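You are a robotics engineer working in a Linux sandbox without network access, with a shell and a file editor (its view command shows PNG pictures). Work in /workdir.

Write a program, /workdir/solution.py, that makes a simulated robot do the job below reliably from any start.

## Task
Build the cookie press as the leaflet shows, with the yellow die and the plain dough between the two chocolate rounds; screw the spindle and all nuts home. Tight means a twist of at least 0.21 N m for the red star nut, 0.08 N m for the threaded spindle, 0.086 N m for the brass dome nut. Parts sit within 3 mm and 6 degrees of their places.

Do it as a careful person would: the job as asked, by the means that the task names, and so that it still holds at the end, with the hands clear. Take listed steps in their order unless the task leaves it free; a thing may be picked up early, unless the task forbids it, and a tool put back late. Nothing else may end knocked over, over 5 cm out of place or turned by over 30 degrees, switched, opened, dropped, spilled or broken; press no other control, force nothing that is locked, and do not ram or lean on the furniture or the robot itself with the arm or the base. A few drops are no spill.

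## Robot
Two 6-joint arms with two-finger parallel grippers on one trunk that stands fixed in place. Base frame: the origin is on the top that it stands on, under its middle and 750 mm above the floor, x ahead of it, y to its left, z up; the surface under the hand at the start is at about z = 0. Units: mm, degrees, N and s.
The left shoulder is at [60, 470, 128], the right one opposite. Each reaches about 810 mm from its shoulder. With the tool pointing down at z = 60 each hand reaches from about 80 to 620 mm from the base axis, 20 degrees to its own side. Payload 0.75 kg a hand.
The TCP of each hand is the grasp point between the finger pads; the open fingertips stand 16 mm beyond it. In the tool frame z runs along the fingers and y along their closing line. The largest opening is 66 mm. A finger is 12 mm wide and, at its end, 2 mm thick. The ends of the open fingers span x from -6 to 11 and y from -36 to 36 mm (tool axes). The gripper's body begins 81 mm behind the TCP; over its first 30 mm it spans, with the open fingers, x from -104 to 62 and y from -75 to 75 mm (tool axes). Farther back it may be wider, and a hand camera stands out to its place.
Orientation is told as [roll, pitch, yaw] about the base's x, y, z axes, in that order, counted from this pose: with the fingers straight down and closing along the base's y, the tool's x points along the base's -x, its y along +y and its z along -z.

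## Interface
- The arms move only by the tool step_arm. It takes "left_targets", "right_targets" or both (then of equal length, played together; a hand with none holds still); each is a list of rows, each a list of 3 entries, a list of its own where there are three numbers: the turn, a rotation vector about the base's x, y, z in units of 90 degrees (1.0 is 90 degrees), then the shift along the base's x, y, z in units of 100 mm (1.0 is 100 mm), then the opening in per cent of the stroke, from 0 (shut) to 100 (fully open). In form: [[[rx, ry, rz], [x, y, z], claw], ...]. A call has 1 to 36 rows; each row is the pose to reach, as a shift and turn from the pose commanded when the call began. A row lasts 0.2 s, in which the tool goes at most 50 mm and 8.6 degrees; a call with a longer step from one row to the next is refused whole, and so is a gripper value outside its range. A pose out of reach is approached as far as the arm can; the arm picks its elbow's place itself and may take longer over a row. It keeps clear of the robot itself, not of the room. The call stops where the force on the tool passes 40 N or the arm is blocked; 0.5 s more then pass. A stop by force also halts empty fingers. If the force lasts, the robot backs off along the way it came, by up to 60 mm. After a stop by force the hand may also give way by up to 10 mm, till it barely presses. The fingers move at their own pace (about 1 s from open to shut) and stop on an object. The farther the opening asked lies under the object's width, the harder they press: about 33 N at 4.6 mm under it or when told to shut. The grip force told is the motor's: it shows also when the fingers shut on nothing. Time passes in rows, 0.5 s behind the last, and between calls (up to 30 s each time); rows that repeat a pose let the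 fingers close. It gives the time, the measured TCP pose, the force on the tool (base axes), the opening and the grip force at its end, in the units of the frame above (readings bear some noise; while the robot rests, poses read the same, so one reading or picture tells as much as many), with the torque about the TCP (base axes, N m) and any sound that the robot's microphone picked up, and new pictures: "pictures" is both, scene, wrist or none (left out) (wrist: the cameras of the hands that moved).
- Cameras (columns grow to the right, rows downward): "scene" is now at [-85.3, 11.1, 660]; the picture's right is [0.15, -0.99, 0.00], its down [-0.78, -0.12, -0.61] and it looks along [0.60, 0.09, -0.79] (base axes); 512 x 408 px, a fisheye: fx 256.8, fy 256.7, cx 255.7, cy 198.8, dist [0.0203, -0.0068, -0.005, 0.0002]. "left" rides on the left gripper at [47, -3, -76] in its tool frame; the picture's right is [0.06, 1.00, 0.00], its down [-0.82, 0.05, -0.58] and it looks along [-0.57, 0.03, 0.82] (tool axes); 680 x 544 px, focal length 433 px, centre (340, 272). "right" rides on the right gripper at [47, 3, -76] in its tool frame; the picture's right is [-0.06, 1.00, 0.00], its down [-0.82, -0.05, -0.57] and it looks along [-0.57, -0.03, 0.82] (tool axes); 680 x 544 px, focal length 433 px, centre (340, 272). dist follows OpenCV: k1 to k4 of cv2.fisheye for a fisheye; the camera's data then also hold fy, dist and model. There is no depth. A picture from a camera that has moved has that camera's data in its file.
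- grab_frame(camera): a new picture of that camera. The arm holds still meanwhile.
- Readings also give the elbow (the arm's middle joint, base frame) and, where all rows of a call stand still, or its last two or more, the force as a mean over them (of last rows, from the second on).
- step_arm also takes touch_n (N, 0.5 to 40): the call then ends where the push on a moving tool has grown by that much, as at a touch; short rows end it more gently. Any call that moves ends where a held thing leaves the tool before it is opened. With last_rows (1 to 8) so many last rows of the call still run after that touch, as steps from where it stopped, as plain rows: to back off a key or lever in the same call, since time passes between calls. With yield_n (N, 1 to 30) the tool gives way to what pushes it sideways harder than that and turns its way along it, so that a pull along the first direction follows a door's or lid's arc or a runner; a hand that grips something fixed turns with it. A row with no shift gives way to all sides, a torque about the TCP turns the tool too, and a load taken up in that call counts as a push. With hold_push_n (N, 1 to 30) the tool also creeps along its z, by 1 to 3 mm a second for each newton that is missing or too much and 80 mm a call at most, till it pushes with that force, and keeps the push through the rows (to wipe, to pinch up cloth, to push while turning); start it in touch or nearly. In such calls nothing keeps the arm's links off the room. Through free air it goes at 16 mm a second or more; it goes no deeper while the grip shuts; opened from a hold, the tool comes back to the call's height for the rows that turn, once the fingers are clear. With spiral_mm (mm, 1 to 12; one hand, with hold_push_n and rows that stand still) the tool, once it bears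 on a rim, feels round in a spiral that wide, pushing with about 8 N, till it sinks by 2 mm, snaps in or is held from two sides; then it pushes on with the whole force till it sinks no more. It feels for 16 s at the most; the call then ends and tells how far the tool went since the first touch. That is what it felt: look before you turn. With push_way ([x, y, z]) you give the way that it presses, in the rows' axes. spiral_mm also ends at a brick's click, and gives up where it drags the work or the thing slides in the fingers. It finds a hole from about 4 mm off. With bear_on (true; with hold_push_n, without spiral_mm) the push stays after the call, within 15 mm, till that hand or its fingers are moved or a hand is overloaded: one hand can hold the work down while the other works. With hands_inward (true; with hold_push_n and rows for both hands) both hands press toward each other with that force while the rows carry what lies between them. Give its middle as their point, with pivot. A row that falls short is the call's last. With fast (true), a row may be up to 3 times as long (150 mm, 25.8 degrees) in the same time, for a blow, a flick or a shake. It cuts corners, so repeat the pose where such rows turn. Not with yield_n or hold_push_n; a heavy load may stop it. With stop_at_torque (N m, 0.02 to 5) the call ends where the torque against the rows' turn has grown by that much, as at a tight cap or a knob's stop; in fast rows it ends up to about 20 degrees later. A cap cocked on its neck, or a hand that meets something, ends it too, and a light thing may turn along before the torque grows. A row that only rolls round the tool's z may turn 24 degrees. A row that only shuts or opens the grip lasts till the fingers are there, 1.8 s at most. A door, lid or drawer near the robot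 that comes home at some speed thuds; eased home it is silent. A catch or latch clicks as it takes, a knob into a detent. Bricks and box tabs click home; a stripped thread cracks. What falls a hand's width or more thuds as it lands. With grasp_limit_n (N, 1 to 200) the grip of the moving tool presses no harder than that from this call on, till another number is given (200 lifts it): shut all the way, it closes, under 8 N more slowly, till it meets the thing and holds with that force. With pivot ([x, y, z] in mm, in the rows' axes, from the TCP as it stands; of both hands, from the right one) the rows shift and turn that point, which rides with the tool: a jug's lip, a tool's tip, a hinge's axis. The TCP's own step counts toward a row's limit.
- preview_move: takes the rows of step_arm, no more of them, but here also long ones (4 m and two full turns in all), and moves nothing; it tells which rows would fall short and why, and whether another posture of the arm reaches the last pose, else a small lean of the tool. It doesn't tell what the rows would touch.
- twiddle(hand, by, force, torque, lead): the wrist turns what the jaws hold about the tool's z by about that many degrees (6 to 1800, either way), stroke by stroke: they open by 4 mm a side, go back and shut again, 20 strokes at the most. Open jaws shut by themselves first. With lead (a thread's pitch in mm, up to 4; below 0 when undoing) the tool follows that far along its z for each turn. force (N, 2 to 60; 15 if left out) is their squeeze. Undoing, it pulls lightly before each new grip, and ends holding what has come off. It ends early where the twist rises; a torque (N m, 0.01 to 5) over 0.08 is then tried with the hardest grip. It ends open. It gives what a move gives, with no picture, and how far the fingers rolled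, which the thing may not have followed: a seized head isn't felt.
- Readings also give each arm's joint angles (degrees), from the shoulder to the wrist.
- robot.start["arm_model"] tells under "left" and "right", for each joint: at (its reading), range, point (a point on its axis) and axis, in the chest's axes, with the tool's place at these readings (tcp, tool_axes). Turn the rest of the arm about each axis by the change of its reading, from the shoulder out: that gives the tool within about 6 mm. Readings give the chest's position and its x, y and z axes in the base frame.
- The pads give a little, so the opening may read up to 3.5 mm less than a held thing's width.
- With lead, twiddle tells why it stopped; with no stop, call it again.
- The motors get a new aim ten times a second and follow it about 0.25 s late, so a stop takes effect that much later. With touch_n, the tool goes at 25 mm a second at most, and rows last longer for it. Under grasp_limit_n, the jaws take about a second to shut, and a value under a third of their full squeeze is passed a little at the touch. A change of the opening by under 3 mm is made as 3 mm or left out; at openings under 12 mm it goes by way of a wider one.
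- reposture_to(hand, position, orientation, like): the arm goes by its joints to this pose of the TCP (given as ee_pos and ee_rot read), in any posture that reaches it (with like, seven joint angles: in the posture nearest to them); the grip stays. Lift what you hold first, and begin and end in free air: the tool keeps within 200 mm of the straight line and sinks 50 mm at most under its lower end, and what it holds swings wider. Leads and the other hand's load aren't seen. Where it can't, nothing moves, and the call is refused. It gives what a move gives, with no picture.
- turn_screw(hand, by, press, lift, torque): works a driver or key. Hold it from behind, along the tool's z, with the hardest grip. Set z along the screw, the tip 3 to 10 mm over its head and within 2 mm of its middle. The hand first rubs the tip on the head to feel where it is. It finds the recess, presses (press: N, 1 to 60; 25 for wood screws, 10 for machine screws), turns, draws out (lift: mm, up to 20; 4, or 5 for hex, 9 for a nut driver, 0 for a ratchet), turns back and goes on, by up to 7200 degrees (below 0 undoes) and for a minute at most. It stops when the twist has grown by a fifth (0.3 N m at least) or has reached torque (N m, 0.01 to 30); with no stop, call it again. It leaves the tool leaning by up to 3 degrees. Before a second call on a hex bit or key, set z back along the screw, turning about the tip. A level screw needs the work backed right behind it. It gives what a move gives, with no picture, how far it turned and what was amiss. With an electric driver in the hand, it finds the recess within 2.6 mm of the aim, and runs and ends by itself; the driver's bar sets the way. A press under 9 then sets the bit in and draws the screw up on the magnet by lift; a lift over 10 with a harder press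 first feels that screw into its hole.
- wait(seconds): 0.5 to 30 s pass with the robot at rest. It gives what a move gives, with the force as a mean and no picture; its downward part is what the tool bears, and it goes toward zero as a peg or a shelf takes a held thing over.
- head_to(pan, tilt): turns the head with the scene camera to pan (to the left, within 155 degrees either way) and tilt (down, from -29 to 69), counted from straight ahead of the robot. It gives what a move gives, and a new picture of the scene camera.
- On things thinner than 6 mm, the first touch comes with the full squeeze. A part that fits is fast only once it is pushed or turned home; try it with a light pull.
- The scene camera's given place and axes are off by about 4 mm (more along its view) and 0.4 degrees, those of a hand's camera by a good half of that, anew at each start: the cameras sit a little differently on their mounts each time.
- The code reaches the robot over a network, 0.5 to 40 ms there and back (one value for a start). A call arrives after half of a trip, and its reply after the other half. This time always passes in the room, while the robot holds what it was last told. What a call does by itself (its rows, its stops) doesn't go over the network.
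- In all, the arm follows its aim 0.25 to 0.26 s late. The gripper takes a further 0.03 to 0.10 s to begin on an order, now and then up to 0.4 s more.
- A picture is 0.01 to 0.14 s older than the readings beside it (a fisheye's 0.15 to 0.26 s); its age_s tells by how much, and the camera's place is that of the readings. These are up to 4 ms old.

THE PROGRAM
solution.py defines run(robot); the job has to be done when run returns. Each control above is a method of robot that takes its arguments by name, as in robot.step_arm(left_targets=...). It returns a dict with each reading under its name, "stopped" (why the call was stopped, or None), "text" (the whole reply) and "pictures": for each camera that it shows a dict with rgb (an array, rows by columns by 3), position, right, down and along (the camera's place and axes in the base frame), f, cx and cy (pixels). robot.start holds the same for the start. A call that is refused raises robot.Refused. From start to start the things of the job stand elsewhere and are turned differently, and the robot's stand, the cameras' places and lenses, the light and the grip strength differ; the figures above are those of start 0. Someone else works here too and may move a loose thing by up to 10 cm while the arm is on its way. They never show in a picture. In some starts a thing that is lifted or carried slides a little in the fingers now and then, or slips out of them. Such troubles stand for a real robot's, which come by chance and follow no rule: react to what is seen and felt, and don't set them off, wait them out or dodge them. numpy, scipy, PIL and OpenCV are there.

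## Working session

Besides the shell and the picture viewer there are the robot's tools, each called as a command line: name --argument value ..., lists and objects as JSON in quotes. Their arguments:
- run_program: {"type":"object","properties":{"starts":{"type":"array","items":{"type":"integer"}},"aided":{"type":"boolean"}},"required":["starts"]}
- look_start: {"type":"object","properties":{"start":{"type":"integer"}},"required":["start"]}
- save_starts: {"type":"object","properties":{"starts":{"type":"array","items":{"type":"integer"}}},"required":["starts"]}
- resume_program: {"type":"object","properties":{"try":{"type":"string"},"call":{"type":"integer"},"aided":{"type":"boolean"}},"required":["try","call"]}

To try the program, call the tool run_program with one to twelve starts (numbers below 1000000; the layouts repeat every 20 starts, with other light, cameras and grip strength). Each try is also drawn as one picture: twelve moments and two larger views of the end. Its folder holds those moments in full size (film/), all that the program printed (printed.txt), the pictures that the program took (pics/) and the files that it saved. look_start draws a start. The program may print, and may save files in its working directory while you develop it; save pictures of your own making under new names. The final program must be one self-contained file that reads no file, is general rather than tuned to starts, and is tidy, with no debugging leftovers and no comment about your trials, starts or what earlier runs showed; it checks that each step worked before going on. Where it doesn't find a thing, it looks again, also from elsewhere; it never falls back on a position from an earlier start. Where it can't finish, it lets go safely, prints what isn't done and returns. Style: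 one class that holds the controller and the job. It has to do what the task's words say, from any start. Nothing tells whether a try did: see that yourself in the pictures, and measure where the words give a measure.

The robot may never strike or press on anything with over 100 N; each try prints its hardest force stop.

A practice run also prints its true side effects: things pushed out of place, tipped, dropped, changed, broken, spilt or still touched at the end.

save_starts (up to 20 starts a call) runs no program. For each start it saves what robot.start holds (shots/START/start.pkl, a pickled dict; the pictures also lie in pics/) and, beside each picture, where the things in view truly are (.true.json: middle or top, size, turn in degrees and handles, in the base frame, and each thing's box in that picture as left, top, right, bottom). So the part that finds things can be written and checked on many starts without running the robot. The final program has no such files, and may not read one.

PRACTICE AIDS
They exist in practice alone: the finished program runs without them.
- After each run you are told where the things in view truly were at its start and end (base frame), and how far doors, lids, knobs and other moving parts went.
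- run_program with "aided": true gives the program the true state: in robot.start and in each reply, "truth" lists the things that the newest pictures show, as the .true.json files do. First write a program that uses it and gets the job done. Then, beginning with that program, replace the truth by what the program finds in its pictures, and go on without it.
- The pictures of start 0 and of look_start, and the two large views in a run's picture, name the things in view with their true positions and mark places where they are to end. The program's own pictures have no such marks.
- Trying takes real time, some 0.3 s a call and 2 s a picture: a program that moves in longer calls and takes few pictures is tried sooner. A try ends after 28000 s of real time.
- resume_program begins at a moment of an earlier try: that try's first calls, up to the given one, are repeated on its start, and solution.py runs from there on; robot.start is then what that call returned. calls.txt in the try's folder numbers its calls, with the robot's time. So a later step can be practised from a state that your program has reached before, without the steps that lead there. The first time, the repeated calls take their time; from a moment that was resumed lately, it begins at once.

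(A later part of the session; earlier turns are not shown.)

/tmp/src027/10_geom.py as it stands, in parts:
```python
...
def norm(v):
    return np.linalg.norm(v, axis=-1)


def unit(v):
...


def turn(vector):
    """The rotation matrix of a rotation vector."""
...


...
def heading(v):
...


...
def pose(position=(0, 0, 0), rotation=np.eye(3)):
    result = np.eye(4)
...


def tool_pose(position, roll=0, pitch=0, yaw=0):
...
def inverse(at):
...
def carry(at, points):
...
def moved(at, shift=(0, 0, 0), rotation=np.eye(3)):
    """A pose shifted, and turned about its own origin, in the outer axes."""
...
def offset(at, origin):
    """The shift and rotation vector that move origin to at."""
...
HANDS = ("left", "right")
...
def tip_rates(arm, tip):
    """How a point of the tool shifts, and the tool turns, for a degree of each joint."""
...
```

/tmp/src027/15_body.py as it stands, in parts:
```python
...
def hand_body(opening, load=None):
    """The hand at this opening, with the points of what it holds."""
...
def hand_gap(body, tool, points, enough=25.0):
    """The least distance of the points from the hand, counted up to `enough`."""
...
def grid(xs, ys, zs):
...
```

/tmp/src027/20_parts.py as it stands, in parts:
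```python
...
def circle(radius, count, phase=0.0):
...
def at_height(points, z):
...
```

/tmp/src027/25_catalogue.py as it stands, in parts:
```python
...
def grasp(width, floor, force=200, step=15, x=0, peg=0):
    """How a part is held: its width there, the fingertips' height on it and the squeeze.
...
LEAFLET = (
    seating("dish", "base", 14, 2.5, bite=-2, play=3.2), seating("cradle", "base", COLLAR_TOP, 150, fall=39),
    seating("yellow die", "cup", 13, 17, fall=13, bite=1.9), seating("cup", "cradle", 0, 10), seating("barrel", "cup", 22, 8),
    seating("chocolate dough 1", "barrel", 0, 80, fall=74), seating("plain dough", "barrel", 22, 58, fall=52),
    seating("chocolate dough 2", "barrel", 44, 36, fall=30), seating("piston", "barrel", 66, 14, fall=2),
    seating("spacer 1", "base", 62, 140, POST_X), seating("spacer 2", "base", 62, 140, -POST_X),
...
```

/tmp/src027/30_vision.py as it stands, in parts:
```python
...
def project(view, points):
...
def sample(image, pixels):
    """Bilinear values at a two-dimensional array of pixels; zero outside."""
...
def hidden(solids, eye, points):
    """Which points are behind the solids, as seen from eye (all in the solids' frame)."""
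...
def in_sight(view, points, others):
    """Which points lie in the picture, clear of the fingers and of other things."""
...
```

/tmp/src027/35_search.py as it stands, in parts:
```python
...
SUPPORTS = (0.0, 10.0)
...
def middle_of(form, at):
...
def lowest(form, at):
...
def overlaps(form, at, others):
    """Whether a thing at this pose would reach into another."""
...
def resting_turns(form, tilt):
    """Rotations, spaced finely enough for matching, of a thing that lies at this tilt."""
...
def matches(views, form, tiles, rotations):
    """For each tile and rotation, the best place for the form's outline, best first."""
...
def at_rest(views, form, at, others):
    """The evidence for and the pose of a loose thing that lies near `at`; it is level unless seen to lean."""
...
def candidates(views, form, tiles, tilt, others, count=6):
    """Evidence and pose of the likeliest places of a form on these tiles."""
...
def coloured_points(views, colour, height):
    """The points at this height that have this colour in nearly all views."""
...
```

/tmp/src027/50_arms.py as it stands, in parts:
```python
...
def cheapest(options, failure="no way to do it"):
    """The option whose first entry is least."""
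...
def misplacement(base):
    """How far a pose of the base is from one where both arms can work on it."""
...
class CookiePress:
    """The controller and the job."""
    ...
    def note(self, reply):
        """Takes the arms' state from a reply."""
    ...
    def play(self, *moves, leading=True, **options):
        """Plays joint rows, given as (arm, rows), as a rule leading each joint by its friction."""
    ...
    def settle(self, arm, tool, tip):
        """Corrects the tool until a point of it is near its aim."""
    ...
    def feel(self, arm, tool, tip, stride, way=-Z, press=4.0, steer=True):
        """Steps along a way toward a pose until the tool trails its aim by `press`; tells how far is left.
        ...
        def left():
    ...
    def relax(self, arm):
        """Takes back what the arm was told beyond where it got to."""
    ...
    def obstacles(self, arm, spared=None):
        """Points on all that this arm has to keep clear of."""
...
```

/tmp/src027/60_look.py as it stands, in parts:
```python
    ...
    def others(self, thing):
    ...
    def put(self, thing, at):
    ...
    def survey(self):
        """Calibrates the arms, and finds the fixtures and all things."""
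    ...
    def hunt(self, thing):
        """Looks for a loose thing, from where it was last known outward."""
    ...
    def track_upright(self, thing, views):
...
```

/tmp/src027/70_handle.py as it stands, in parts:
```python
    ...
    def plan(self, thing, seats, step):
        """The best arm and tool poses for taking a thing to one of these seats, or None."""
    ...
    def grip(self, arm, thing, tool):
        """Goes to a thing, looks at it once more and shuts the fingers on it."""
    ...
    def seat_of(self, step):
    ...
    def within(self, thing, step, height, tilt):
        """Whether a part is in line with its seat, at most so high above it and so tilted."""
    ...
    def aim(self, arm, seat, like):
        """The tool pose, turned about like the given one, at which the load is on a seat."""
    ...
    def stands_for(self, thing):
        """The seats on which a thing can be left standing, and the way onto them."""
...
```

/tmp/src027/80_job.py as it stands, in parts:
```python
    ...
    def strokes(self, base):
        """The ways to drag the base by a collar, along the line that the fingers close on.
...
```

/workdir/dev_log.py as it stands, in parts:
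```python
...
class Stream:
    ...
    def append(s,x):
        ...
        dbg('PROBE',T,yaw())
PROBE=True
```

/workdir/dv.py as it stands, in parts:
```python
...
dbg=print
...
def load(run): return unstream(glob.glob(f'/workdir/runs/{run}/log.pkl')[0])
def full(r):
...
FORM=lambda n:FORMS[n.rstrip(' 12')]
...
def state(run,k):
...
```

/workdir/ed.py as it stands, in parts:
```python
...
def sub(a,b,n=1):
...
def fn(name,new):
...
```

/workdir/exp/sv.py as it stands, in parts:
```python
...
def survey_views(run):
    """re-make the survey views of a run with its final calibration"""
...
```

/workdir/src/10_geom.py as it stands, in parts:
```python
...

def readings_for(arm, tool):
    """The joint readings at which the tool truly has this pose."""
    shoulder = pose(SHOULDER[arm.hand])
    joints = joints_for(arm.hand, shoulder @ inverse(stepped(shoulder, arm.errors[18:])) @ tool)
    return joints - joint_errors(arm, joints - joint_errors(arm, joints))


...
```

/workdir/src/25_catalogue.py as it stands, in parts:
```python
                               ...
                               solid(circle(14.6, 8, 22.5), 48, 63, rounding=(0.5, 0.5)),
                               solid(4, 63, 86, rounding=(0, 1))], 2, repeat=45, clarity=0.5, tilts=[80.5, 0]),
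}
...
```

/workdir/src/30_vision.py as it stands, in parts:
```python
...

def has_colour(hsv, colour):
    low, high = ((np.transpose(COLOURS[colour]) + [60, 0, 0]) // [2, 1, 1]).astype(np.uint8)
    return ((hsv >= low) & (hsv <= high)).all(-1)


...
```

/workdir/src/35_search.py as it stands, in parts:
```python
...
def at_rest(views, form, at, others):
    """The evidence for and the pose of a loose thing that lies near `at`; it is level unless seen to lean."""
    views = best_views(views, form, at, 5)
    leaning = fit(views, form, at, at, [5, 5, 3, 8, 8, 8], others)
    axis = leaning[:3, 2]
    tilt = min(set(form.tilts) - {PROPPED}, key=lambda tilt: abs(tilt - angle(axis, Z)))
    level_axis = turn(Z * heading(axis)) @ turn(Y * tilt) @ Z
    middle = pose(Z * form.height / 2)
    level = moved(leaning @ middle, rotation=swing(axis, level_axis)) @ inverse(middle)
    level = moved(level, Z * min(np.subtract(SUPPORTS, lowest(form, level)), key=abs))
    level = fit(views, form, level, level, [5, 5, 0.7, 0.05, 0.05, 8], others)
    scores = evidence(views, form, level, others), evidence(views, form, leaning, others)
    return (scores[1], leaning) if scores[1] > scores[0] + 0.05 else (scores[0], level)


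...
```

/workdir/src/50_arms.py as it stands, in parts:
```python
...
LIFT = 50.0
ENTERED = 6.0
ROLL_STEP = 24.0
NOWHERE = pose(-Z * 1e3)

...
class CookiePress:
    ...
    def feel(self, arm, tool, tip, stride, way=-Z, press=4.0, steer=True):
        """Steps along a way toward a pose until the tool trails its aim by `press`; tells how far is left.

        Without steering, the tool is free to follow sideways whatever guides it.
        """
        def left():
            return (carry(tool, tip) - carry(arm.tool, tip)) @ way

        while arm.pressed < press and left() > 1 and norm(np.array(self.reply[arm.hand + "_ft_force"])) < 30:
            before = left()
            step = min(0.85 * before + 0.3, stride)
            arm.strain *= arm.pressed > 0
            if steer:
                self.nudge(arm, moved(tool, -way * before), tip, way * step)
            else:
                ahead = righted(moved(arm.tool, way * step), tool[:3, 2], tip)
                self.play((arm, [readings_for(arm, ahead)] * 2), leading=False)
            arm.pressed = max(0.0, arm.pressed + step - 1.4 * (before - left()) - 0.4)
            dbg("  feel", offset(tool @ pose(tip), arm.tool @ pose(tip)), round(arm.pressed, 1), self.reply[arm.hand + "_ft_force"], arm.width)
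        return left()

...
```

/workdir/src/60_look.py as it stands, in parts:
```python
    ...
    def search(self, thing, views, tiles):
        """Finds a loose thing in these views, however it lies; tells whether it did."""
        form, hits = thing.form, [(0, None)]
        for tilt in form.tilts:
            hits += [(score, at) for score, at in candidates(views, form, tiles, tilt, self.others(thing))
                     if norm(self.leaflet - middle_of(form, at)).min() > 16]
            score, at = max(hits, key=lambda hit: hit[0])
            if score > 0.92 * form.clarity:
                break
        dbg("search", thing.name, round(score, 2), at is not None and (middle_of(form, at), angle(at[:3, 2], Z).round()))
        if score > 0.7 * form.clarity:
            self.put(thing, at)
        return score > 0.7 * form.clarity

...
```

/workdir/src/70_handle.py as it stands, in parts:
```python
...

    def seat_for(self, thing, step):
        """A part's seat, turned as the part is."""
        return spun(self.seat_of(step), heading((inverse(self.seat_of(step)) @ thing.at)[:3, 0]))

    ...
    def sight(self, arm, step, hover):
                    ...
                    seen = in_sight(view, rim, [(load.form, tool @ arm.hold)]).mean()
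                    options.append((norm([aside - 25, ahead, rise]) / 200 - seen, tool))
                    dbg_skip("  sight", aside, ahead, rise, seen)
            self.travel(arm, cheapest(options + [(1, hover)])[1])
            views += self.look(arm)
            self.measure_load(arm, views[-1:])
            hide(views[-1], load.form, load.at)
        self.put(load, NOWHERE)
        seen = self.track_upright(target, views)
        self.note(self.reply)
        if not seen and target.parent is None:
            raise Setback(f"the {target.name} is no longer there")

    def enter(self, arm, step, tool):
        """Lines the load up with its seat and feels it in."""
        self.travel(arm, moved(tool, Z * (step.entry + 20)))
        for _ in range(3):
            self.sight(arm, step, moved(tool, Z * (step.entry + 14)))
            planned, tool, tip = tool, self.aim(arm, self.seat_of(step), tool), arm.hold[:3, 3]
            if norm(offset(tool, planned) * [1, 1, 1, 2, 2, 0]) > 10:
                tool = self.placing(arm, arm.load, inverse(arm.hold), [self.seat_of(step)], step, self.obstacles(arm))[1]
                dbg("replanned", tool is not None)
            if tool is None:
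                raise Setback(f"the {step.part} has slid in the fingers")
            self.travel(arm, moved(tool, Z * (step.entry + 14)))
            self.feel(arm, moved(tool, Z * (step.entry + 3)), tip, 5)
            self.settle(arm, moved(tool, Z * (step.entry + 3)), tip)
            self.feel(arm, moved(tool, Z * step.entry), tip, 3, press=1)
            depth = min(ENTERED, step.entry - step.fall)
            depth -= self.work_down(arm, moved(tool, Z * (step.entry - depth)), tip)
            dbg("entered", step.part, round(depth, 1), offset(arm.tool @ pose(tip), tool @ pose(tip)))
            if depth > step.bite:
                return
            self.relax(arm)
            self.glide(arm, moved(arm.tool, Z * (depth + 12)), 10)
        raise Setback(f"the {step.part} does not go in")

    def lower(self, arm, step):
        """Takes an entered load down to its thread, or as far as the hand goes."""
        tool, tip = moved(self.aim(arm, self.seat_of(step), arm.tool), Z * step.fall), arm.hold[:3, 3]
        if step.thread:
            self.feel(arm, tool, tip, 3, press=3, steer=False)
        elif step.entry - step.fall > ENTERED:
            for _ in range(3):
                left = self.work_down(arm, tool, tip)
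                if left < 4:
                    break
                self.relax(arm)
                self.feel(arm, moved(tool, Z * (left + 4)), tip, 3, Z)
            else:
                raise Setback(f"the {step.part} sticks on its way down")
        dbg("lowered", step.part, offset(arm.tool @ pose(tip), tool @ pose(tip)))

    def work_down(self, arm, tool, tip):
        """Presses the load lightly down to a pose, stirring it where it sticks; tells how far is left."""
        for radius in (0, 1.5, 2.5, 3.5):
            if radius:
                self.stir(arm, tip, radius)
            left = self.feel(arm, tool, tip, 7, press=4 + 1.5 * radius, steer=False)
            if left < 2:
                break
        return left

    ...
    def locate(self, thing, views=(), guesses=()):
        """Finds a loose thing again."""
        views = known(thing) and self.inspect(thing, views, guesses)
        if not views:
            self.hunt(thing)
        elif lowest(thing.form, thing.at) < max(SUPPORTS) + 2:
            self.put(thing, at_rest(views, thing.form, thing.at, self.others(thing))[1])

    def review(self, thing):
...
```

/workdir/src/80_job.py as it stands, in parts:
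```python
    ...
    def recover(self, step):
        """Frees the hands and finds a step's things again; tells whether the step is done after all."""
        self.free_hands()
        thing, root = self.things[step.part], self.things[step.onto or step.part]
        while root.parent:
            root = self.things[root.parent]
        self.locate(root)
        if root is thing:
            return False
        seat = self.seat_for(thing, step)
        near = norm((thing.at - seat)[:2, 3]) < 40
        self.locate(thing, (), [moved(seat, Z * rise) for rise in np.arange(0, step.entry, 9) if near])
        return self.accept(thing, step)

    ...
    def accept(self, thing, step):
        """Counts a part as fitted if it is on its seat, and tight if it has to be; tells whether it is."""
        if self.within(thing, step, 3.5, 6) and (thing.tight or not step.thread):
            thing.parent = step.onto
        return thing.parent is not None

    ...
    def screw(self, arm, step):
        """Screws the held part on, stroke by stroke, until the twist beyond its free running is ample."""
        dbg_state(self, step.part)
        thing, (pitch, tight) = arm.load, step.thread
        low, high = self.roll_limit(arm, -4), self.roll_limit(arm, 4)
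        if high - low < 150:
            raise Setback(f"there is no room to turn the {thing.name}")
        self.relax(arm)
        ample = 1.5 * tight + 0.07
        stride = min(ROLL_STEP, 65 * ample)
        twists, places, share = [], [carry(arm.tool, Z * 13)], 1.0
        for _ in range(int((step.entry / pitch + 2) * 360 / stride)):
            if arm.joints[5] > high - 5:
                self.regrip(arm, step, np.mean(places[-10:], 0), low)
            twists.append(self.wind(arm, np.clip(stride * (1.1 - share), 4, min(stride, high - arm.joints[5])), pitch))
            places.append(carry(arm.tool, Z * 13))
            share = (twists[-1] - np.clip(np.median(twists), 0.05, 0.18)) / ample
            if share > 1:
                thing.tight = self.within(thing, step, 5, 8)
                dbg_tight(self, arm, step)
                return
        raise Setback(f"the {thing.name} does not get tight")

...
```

View /workdir/v/a.png

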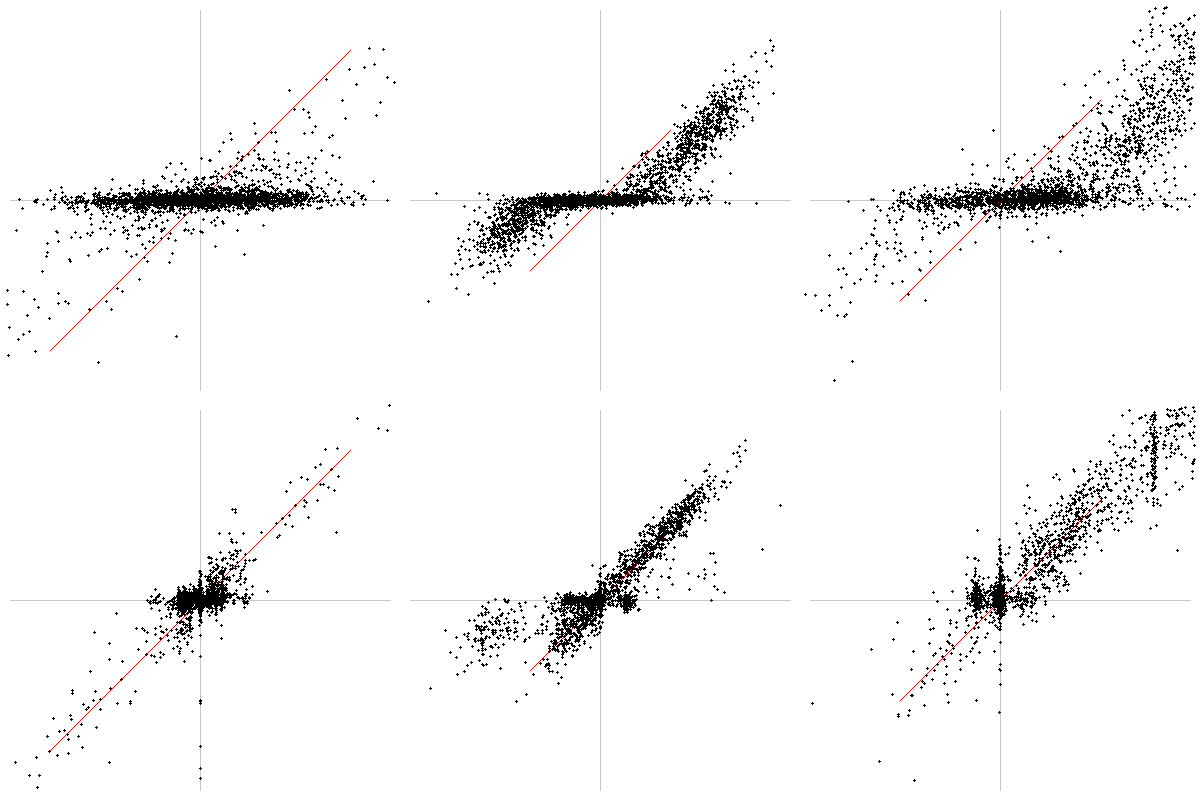

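```bash
cd /workdir; cat ed.py; cat > /tmp/e.py <<'EOF'
from ed import *
# spindle
sub('tilts=[80.5, 0])','tilts=[80.5, 0, 93, 70])')
sub('def has_colour(hsv, colour):','''def ribbing(views, form, at, others):
    """How plainly (0 to 1) the pictures show the stripes of a form's thread, if it has one."""
    core, plainness = form.solids[0], [0.0]
    if not len(core.crests):
        return 1.0
    heights = np.arange(core.crests[0], core.crests[-1], 0.5)
    wave = np.exp(2j * np.pi * heights / (core.crests[1] - core.crests[0]))
    for view, aside in product(views, (-25, 0, 25)):
        eye = carry(inverse(at), view.camera[:3, 3])
        line = turn(Z * aside) @ unit(eye * [1, 1, 0]) * core.outline + np.outer(heights, Z)
        seen = ~hidden(form.solids, eye, line) & in_sight(view, carry(at, line), others)
        if seen.sum() > 30:
            light = sample(view.lab, project(view, carry(at, line[seen]))[None])[0, :, 0] / 100
            plainness.append(3 * abs(np.mean((light - light.mean()) * wave[seen])) / (light.std() + 2))
    return min(max(plainness), 1)


def has_colour(hsv, colour):''')
sub('''    return (scores[1], leaning) if scores[1] > scores[0] + 0.05 else (scores[0], level)
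''','''    score, at = (scores[1], leaning) if scores[1] > scores[0] + 0.05 else (scores[0], level)
    return score * (0.3 + 0.7 * ribbing(views, form, at, others)), at
''')
fn('candidates','''def candidates(views, form, tiles, tilt, others, fence):
    """Evidence and pose of the likeliest places of a form on these tiles, off the points of a fence."""
    picked = []
    for _, at in matches(views, form, tiles, resting_turns(form, tilt)):
        middle = middle_of(form, at)
        near = sum(norm(middle - middle_of(form, place)) < 12 for place in picked)
        if len(picked) < 6 and near < 2 and norm(fence - middle).min() > 16 and not overlaps(form, at, others):
            picked.append(at)
    found = [at_rest(views, form, at, others) for at in picked]
    return [hit for hit in found if not overlaps(form, hit[1], others)]
''')
sub('''            hits += [(score, at) for score, at in candidates(views, form, tiles, tilt, self.others(thing))
                     if norm(self.leaflet - middle_of(form, at)).min() > 16]
''','''            hits += candidates(views, form, tiles, tilt, self.others(thing), self.leaflet)
''')
# descent
sub('''            arm.pressed = max(0.0, arm.pressed + step - 1.4 * (before - left()) - 0.4)
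''','''            if stride <= FINE_STRIDE:
                self.trim(arm, tool, tip, (0.6, 0.8, 1.0))
            arm.pressed = max(0.0, arm.pressed + step - 1.4 * (before - left()) - 0.4)
''')
sub('ENTERED = 6.0\n','ENTERED = 6.0\nFINE_STRIDE = 2.2\n')
fn('stir','''    def trim(self, arm, tool, tip, tolerances):
        """Brings a point of the tool over its aim by the wrist alone, so that the big joints stay ready to go on."""
        for tolerance in tolerances:
            miss = offset(tool @ pose(tip), arm.tool @ pose(tip))[[0, 1, 5]]
            dbg("  trim", miss)
            if norm(miss[:2]) < tolerance:
                return
            self.play((arm, wrist_rows(arm, tip, [np.clip(0.8 * miss, -2, 2)] * 2)), leading=False)

    def stir(self, arm, tip, radius):
        """Swings a point of the tool once round a circle by the wrist, wriggling it and pressing on as before."""
        ring, before = circle(radius, 10, self.dice.uniform(0, 360)), carry(arm.tool, tip)
        shifts = at_height(np.vstack([ring, ring[0], [0, 0]]), 0.7 * radius * np.tile([1, 0, -1, 0], 3))
        self.play((arm, wrist_rows(arm, tip, shifts)))
        arm.pressed = max(0.0, arm.pressed + (carry(arm.tool, tip) - before)[2])
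        dbg("  stir", radius, carry(arm.tool, tip) - before)
''')
sub('def readings_for(arm, tool):','''def wrist_rows(arm, tip, shifts):
    """Joint rows in which the wrist alone shifts a point of the tool in x and y, and turns it about z."""
    return arm.joints + np.pad(shifts @ np.linalg.pinv(tip_rates(arm, tip)[[0, 1, 5], 3:], 0.1).T, ((0, 0), (3, 0)))


def readings_for(arm, tool):''')
sub('''            self.feel(arm, moved(tool, Z * (step.entry + 3)), tip, 5)
            self.settle(arm, moved(tool, Z * (step.entry + 3)), tip)
            self.feel(arm, moved(tool, Z * step.entry), tip, 3, press=1)
''','''            self.feel(arm, moved(tool, Z * (step.entry + 4)), tip, 5)
            self.settle(arm, moved(tool, Z * (step.entry + 4)), tip)
            self.feel(arm, moved(tool, Z * (step.entry - 2.5)), tip, FINE_STRIDE)
''')
EOF
./py /tmp/e.py
cat > /tmp/a.py <<'EOF'
from dv import *
import re
s=state('027_start20',-1)
for h,t,tip in (('right',tool_pose((165,56,70),0,0,60),Z*30),('right',tool_pose((165,56,150),0,-30,80),[35,0,65]),('left',tool_pose((400,300,90),0,70,0),[-50,0,20]),('left',tool_pose((400,300,90),0,-70,60),[50,0,20]),('left',tool_pose((400,300,90),0,-50,-20),[40,0,40]),('left',tool_pose((165,56,300),0,-10,-20),[10,0,110])):
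    a=s.arms[HANDS.index(h)];a.joints=readings_for(a,t);R=tip_rates(a,np.array(tip))
    print(a.joints.round(),np.linalg.svd(R[[0,1,5],3:])[1]);print(((wrist_rows(a,np.array(tip),np.eye(3))-a.joints)@R.T).round(1))
EOF
./py /tmp/a.py; for r in 027_start20 027_start25 027_start29 027_start35 027_start43; do ./lv $r | grep -A60 "STATE 14" | grep -m3 option | cut -c1-140; done
```

```text
import glob
def sub(a,b,n=1):
    hit=[f for f in glob.glob('/workdir/src/*.py') if a in open(f).read()]
    assert len(hit)==1,(hit,a)
    s=open(hit[0]).read();assert s.count(a)==n,(s.count(a),a)
    open(hit[0],'w').write(s.replace(a,b))
def fn(name,new):
    import re
    for f in glob.glob('/workdir/src/*.py'):
        s=open(f).read();m=re.search(r'^( *)def %s\(.*\n(?:(?:\1 +.*)?\n)*'%name,s,re.M)
        if m:
            tail=m.group(0)[len(m.group(0).rstrip('\n')):]
            open(f,'w').write(s[:m.start()]+(new.strip('\n')+tail if new else '')+s[m.end():]);return
    raise KeyError(name)
[ 78.  40. -31.   1.  81.  20.] [4.01 3.96 1.  ]
[[ 1.  -0.   0.  -0.  -0.2 -0. ]
 [-0.   1.  -0.   0.2  0.  -0. ]
 [ 0.  -0.   0.  -0.   0.   1. ]]
[78. 17. -3.  2. 46. -1.] [4.31 3.8  0.81]
[[ 1.  -0.   0.1 -0.  -0.2 -0. ]
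 [ 0.   1.   0.4  0.2 -0.  -0. ]
 [ 0.   0.   0.  -0.1 -0.4  1. ]]
[-18.  52. -31. -23. 135. -25.] [3.61 2.01 0.44]
[[ 1.  -0.  -1.6 -0.  -0.5  0. ]
 [-0.   1.  -0.   0.5  0.  -0. ]
 [ 0.  -0.  -0.   1.6  0.   1. ]]
[ -54.   28.   15.   61.   91. -138.] [4.04 2.13 0.53]
[[ 1.   0.   0.8  0.  -0.5  0. ]
 [ 0.   1.   1.3  0.5 -0.   0. ]
 [-0.   0.   0.  -0.8 -1.3  1. ]]
[ -32.   -8.   54.  123.    9. -130.] [3.91 1.05 0.44]
[[ 1.  -0.   0.8 -0.  -0.3  0. ]
 [-0.   1.  -0.3  0.3  0.   0. ]
 [ 0.   0.   0.  -0.8  0.3  1. ]]
[-80.  12. -29.  10. 101. -58.] [5.39 5.24 0.99]
[[ 1.  -0.   0.1 -0.  -0.2 -0. ]
 [ 0.   1.  -0.   0.2 -0.  -0. ]
 [ 0.  -0.   0.  -0.1  0.   1. ]]
[997 1448s] option left -40 0.65 0.7 [8. 38. -7. -2. 98. -4.] [-2. 21. 11. -44. 65. 111.]
[997 1448s] option left -50 0.6 0.74 [7. 31. 1. -1. 87. -4.] [1. 28. 5. -49. 77. 122.]
[1033 1504s] option left 0 0.44 0.67 [-19. 21. 0. 1. 67. -19.] [-76. 13. -17. 0. 94. -0.]
[1210 1831s] option left 30 1.27 0.54 [19. 14. 41. -40. 75. 152.] [-24. 23. 3. 18. 84. 38.]
[1210 1831s] option left -40 0.76 0.71 [16. 8. 43. -37. 68. -33.] [-33. 15. 20. 38. 70. -124.]
[1210 1831s] option left -50 0.71 0.75 [11. 2. 46. -32. 61. -40.] [-35. 23. 13. 41. 82. -134.]
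[945 1331s] option left 20 1.78 0.62 [-28. 11. 63. 126. 49. -167.] [-38. 25. -4. 19. 65. 92.]
[945 1331s] option left 30 1.26 0.63 [-25. 5. 59. 116. 33. -151.] [-42. 25. -1. 31. 65. 82.]
[945 1331s] option left -40 1.05 0.69 [-21. 2. 55. 93. 22. 55.] [-44. 23. 8. 45. 58. -101.]
[947 1316s] option left 20 1.47 0.56 [35. 11. 64. -106. 52. 164.] [-11. 25. -3. -15. 75. -64.]
[947 1316s] option left 30 1.21 0.58 [30. 4. 61. -97. 38. 148.] [-7. 25. -0. -25. 74. -65.]
[947 1316s] option left -40 0.95 0.69 [26. 0. 58. -79. 29. -53.] [-3. 20. 11. -40. 64. 111.]
[1010 1446s] option left 20 1.51 0.5 [-48. 31. 17. 46. 89. -144.] [-24. 23. -1. 7. 88. 25.]
[1010 1446s] option left -30 0.9 0.56 [-45. 26. 19. 41. 82. 39.] [-19. -4. 40. -2. 26. 2.]
[1010 1446s] option left -40 0.91 0.71 [-42. 21. 22. 36. 75. 45.] [-39. 12. 25. 45. 65. -114.]
```

```bash
cd /workdir; cat > /tmp/e.py <<'EOF'
from ed import *
sub('3:], 0.1).T','3:], 0.15).T')
sub('''        dbg("lowered",''','''        if not step.thread and step.entry - step.fall < 15:
            self.centre(arm, step)
        dbg("lowered",''')
sub('    def work_down(self, arm, tool, tip):','''    def centre(self, arm, step):
        """Shifts the lowered load onto the axis of the whole stack, so that the parts' play does not add up."""
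        self.relax(arm)
        tool = self.aim(arm, self.root_of(step).at, arm.tool)
        self.trim(arm, tool, arm.hold[:3, 3], (0.4, 0.45, 0.5, 0.6, 0.8))

    def work_down(self, arm, tool, tip):''')
sub('    def seat_for(self, thing, step):','''    def root_of(self, step):
        """The loose thing that bears a step's seat."""
        root = self.things[step.onto or step.part]
        while root.parent:
            root = self.things[root.parent]
        return root

    def seat_for(self, thing, step):''')
sub('''        thing, root = self.things[step.part], self.things[step.onto or step.part]
        while root.parent:
            root = self.things[root.parent]
''','''        thing, root = self.things[step.part], self.root_of(step)
''')
sub('''        seen = self.track_upright(target, views)
        self.note(self.reply)
        if not seen and target.parent is None:
''','''        seen = [self.track_upright(thing, views) for thing in [self.root_of(step)] + [target] * bool(target.parent)]
        self.note(self.reply)
        if not any(seen):
''')
sub('''        if not views:
            self.hunt(thing)
        elif lowest(thing.form, thing.at) < max(SUPPORTS) + 2:
            self.put(thing, at_rest(views, thing.form, thing.at, self.others(thing))[1])
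''','''        if views and lowest(thing.form, thing.at) > max(SUPPORTS) + 3:
            return
        score, at = at_rest(views, thing.form, thing.at, self.others(thing)) if views else (0, None)
        dbg("locate", thing.name, round(score, 2))
        if score > 0.75 * thing.form.clarity:
            self.put(thing, at)
        else:
            self.hunt(thing)
''')
sub('self.within(thing, step, 3.5, 6)','self.within(thing, step, 3.5, 12 if thing.grasp.soft else 6)')
sub('(1.1 - share), 4, min','(1.1 - share), 3, min')
EOF
./py /tmp/e.py; ./lv 027_start25 | grep -n "\] base\|stroke\|SETBACK\|STATE\|fit cup\|search cup" | cut -c1-170 | head -50
```

```text
9:[38 74s] search cup 0.92 (array([341.8 ,-14.88, 27.22]),np.float64(0))
28:[38 74s] STATE -1 call 38
29:[38 74s] base [392.02 144.37 -0.65] 89.38115410456416 143.85245479941779
30:[38 74s] stroke 100 left [-15. 17. 32. -78. 51. 127.] [-214.13 -50.49 0.] [237.93 133.9 -0.66] 158.00399446220436
63:[73 148s] base [236.41 149.56 -0.62] 161.62686419822472 100.13749917911969
64:[73 148s] stroke 39 left [-94. -2. 62. 94. 42. -143.] [-78.88 -103.34 0.] [157.66 86.2 -0.61] -161.97391595245932
90:[101 201s] base [159.69 84.94 -0.84] 17.52959915447749 29.058579517297023
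91:[101 201s] STATE 0 call 101
132:[137 280s] STATE -1 call 137
133:[137 280s] base [159.66 84.73 -0.93] 17.456077919202116 28.856826474267685
134:[137 280s] stroke 5 left [-45. 34. 1. -45. 90. 135.] [9.13 -49.16 0.] [165.85 55.2 -0.93] -0.37923015465381793
155:[160 328s] base [170.82 53.8 -0.57] 0.7337071408563266 3.645312059438764
156:[160 328s] STATE 1 call 160
211:[209 407s] STATE 2 call 209
306:[295 576s] fit cup 0.34 [6.81 -9.55 -0.37 -0.09 -0.15 -0.88] [348.79 -24.51 9.77]
307:[295 576s] SETBACK yellow die the cup is no longer there
316:[307 596s] fit cup 0.38 [-2.59 -4.06 -9.81 10.07 -4.8 -5.3] [339.38 -19.02 0.33]
318:[309 601s] fit cup 0.64 [-6.24 -8.32 -6.44 12.1 -0.08 11.52] [335.74 -23.29 3.7]
367:[338 650s] fit cup 0.61 [5.85 -7.33 0.11 0.03 0.03 -10.39] [343.03 -35.49 0.73]
394:[363 682s] fit cup 0.62 [2.66 -5.26 0.08 0.18 -0.02 3.] [345.69 -40.75 0.81]
396:[363 682s] SETBACK yellow die the yellow die has slid in the fingers
406:[377 703s] fit cup 0.91 [-3.33 2.37 7.53 0.21 -1.18 -38.63] [342.36 -38.39 8.34]
445:[399 747s] fit cup 0.83 [-1.08 0.01 -0.45 0.01 -0.03 -0.] [340.88 -37.11 9.78]
463:[416 767s] STATE 3 call 416
492:[431 799s] fit cup 0.84 [1.17 1.92 -0.37 -0.03 0.06 0.58] [342.05 -35.19 9.41]
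500:[440 816s] fit cup 0.76 [-0.42 0.76 -0.09 0.28 0.27 -0.01] [171.61 58.02 81.78]
502:[442 818s] fit cup 0.78 [-0.06 -0.06 0.14 0.19 -0.08 -0.04] [180. 78.18 74.93]
504:[444 822s] fit cup 0.76 [0. 0.18 0.11 -0.39 0.27 0.09] [148.24 23.41 134.22]
518:[457 841s] fit cup 0.89 [1.6 -2.08 -0.93 1.62 -0.41 -0.07] [172.03 55.98 51.35]
520:[457 841s] STATE 4 call 457
550:[477 877s] fit cup 0.38 [-0.83 0.15 -0.29 -0.04 -0. -0.02] [171.21 56.13 51.06]
565:[490 895s] STATE 5 call 490
613:[520 944s] SETBACK chocolate dough 1 the chocolate dough 1 is not on its seat
622:[528 957s] SETBACK chocolate dough 1 the chocolate dough 1 is stuck out of reach
630:[536 976s] STATE 6 call 536
683:[570 1032s] STATE 7 call 570
730:[604 1081s] STATE 8 call 604
786:[645 1136s] STATE 9 call 645
845:[695 1207s] STATE 10 call 695
905:[748 1283s] STATE 11 call 748
953:[781 1339s] STATE 12 call 781
987:[806 1380s] STATE star nut 1 call 806
1152:[985 1560s] STATE 13 call 985
1160:[989 1572s] SETBACK star nut 2 the star nut 2 is no longer there
1210:[1034 1650s] STATE star nut 2 call 1034
1370:[1208 1824s] STATE 14 call 1208
1440:[1269 1917s] STATE spindle call 1269
1620:[1458 2094s] STATE 15 call 1458
1660:[1489 2146s] STATE 16 call 1489
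1728:[1544 2242s] STATE dome nut call 1544
```

```bash
cd /workdir; cat > exp/top.py <<'EOF'
from exp.sv import *
def top(run,k=1.0):
    s,V=survey_views(run);s=state(run,0)
    P=grid(np.arange(560,0,-1/k),np.arange(640,-560,-1/k),[10]).reshape(int(560*k),-1,3)
    st=[]
    for v in V[16:]:
        p=project(v,P);m=sample(v.free,p)>0;st.append(np.where(m[...,None],sample(v.rgb,p),np.nan).astype('f4'))
    import warnings;warnings.simplefilter('ignore')
    im=np.ascontiguousarray(np.nan_to_num(np.nanmedian(st,0)).astype('u1')[...,::-1])
    for p in s.fixtures[s.fixtures[:,2]<55]: cv2.circle(im,(int((640-p[1])*k),int((560-p[0])*k)),1,(255,0,255) if p[2]==10 else (0,0,255),-1)
    return im
if __name__=='__main__': cv2.imwrite('v/a.png',np.vstack([top(r) for r in sys.argv[1:]]))
EOF
./py exp/top.py 027_start25 027_start35
```

```text
(no output)
```

View /workdir/v/a.png

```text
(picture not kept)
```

```bash
cd /workdir; cat > /tmp/e.py <<'EOF'
from ed import *
fn('coloured_points','''def coloured_points(views, colour, height):
    """The points at this height that have this colour in nearly all views; an oblong gets its hidden corners."""
    points = grid(range(150, 620, 7), range(-640, 760, 7), [height]).reshape(-1, 200, 3)
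    votes = sum(sample(np.dstack([view.free, view.free * has_colour(view.hsv, colour)]), project(view, points))
                for view in views)
    mask = ((votes[..., 0] > 1) & (votes[..., 1] > 0.8 * votes[..., 0])).astype(np.uint8)
    for patch in cv2.findContours(mask, cv2.RETR_EXTERNAL, cv2.CHAIN_APPROX_SIMPLE)[0]:
        corners = cv2.boxPoints(cv2.minAreaRect(patch))
        if cv2.contourArea(cv2.convexHull(patch)) > 0.88 * cv2.contourArea(corners):
            cv2.fillConvexPoly(mask, corners.round().astype(np.int32), 1)
    return points[mask > 0]
''')
EOF
./py /tmp/e.py
sed -i 's/    for p in s.fixtures\[s.fixtures\[:,2\]<55\]:/    for p in np.vstack([coloured_points(V,c,h) for c,h in (("board or mat",10),("cloth",30))]):/; s/np.vstack(\[top(r) for r in sys.argv\[1:\]\])/np.vstack([top(r)[40:420] for r in sys.argv[1:]])/' exp/top.py; ./py exp/top.py 027_start25 027_start34 026_start24
```

```text
(no output)
```

View /workdir/v/a.png

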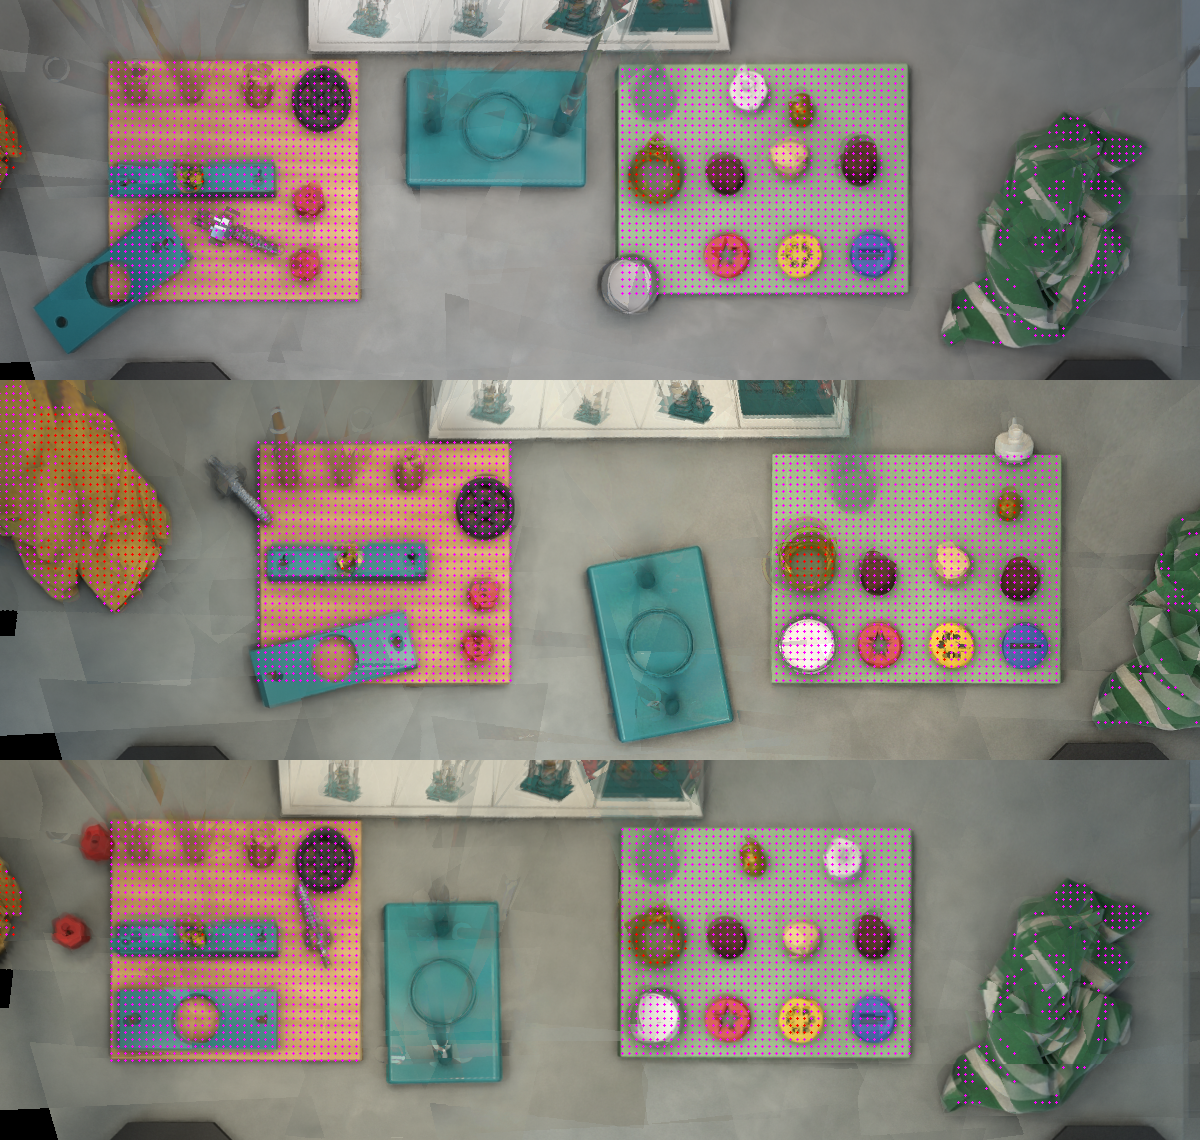

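```bash
cd /workdir; cat exp/feas.py; cat > exp/resurvey.py <<'EOF'
# replays the survey of runs with the present code; writes runs/RUN/stateR.pkl
import dv
from dv import *
def work(run):
    log=load(run);it=iter(log[1:39]);out=[]
    dv.dbg=lambda *a: out.append(a) if a[0]=='search' and (a[1]=='spindle' or a[2]<.8*FORM(a[1]).clarity) else None
    s=CookiePress(Record(Refused=KeyError,start=full(log[0][2]),step_arm=lambda **k:full(next(it)[2])))
    try: s.survey()
    except StopIteration: out.append('HUNT')
    d={a:b for a,b in s.__dict__.items() if a not in('robot','reply','troubles')}
    d['things']={n:Record(**dict(t.__dict__,form=None,grasp=None)) for n,t in s.things.items()}
    pickle.dump(d,open(f'runs/{run}/stateR.pkl','wb'))
    return run,out
from multiprocessing import Pool
for r in Pool(2).imap(work,sys.argv[1:]): print(*r)
EOF
time ./py exp/resurvey.py 027_start34 027_start25 027_start35 027_start20
```

```text
# planning feasibility from saved states: run[:state[,x,y,yaw]]
import dv
from dv import *
def work(a):
    run,k=(a+':0').split(':')[:2];k,*w=map(int,k.split(','))
    dv.dbg=lambda *a:0
    s=state(run,k);b=s.things['base'];t=time.time()
    if w: s.put(b,pose((w[0],w[1],0),turn(Z*w[2])))
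    out=['%d,%d,%d'%(*b.at[:2,3],heading(b.at[:3,0])%180)]+['-']*k
    def d(p): return 'NONE' if not p else '%s%d'%(p.arm.hand[0],round(np.degrees(np.arctan2(-p.grip[0,2],-p.grip[2,2]))))
    for st in LEAFLET[max(k,0):]:
        th=s.things[st.part];p=s.plan(th,[s.seat_of(st)],st);txt=''
        if not p:
            q=s.plan(th,*s.stands_for(th));txt=d(q)+'>'
            if q: s.put(th,q.place@inverse(q.grip));p=s.plan(th,[s.seat_of(st)],st)
        out.append(txt+d(p));s.put(th,s.seat_of(st));th.parent=st.onto
    return out+['%.0fs'%(time.time()-t)]
from multiprocessing import Pool
N=sys.argv[1:];O=Pool(2).map(work,N,1);print(N)
for k,row in zip(['base']+[s.part for s in LEAFLET]+['t'],zip(*O)): print('%-12s'%k[:12],*['%-10s'%x for x in row])
027_start34 [('search', 'spindle', np.float64(0.46), (array([408.33, 400.69,  14.3 ]), np.float64(93.0)))]
027_start25 [('search', 'spindle', np.float64(0.56), (array([284.84, 403.56,  23.19]), np.float64(80.0)))]
027_start35 [('search', 'spindle', np.float64(0.46), (array([395.25, 510.4 ,  12.6 ]), np.float64(80.0)))]
027_start20 [('search', 'spindle', np.float64(0.46), (array([397.57, 506.59,  11.47]), np.float64(81.0)))]
real	4m28.023s
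user	8m47.952s
sys	0m1.764s
```

```bash
cd /workdir; cat > exp/feas2.py <<'EOF'
# whole plan (base strokes too) from a survey state: run[:state]
import dv
from dv import *
def work(a):
    run,k=(a+':R').split(':')[:2]
    dv.dbg=lambda *a:0
    s=state(run,k);b=s.things['base'];t=time.time();out=[]
    def drag():
        n=0
        while misplacement(b.at)>=14 and n<6:
            S=[x for x in s.strokes(b) if misplacement(x[-1])<misplacement(b.at)-6]
            if not S: break
            s.put(b,cheapest(S)[-1]);n+=1
        slab=hand_body(0,b.form.skin);slab.limits=slab.limits[-1:]
        out.append('%d:%d,%d,%d g%d'%(n,*b.at[:2,3],heading(b.at[:3,0])%180,hand_gap(slab,b.at,s.obstacles(s.arms[0],b))))
    def d(p): return 'NONE' if not p else '%s%d'%(p.arm.hand[0],round(np.degrees(np.arctan2(-p.grip[0,2],-p.grip[2,2]))))
    for i,st in enumerate(LEAFLET):
        if i<2: drag()
        th=s.things[st.part];p=s.plan(th,[s.seat_of(st)],st);txt=''
        if not p:
            q=s.plan(th,*s.stands_for(th));txt=d(q)+'>'
            if q: s.put(th,q.place@inverse(q.grip));p=s.plan(th,[s.seat_of(st)],st)
        out.append(txt+d(p));s.put(th,s.seat_of(st));th.parent=st.onto
    return out+['%.0fs'%(time.time()-t)]
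from multiprocessing import Pool
N=sys.argv[1:];O=Pool(2).map(work,N,1);print(N)
for k,row in zip(['base','dish','base']+[s.part for s in LEAFLET[1:]]+['t'],zip(*O)): print('%-12s'%k[:12],*['%-18s'%x for x in row])
EOF
./py exp/feas2.py 027_start34 027_start25
```

```text
['027_start34', '027_start25']
base         1:158,48,158 g13   2:140,87,10 g5    
dish         r0                 l0                
base         0:158,48,158 g13   2:163,60,27 g9    
cradle       l0                 l0                
yellow die   r10                r-10              
cup          r0                 l-10              
barrel       r-10               l-20              
chocolate do r-20               l-20              
plain dough  r-20               r-20              
chocolate do r-20               r-20              
piston       r-20               r-20              
spacer 1     l-20               l-10              
spacer 2     l0                 l0                
bridge       l0                 l0                
star nut 1   l0                 l0                
star nut 2   l0                 l0                
spindle      l-50>l0            l-40>l0           
hand grip    l-10               l-10              
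dome nut     r-20>l0            r-20>l0           
t            26s                41s               
```

```bash
cd /workdir; sed -i 's/^PROBE=True/PROBE=False/' dev_log.py; python mk.py 16; python lint.py; rm -rf /tmp/src028; cp -r src /tmp/src028; df -h /workdir | tail -1
```

```text
never used os
never used dbg_more
never used restore
/dev/vda        252G  7.9G   74G  10% /
```

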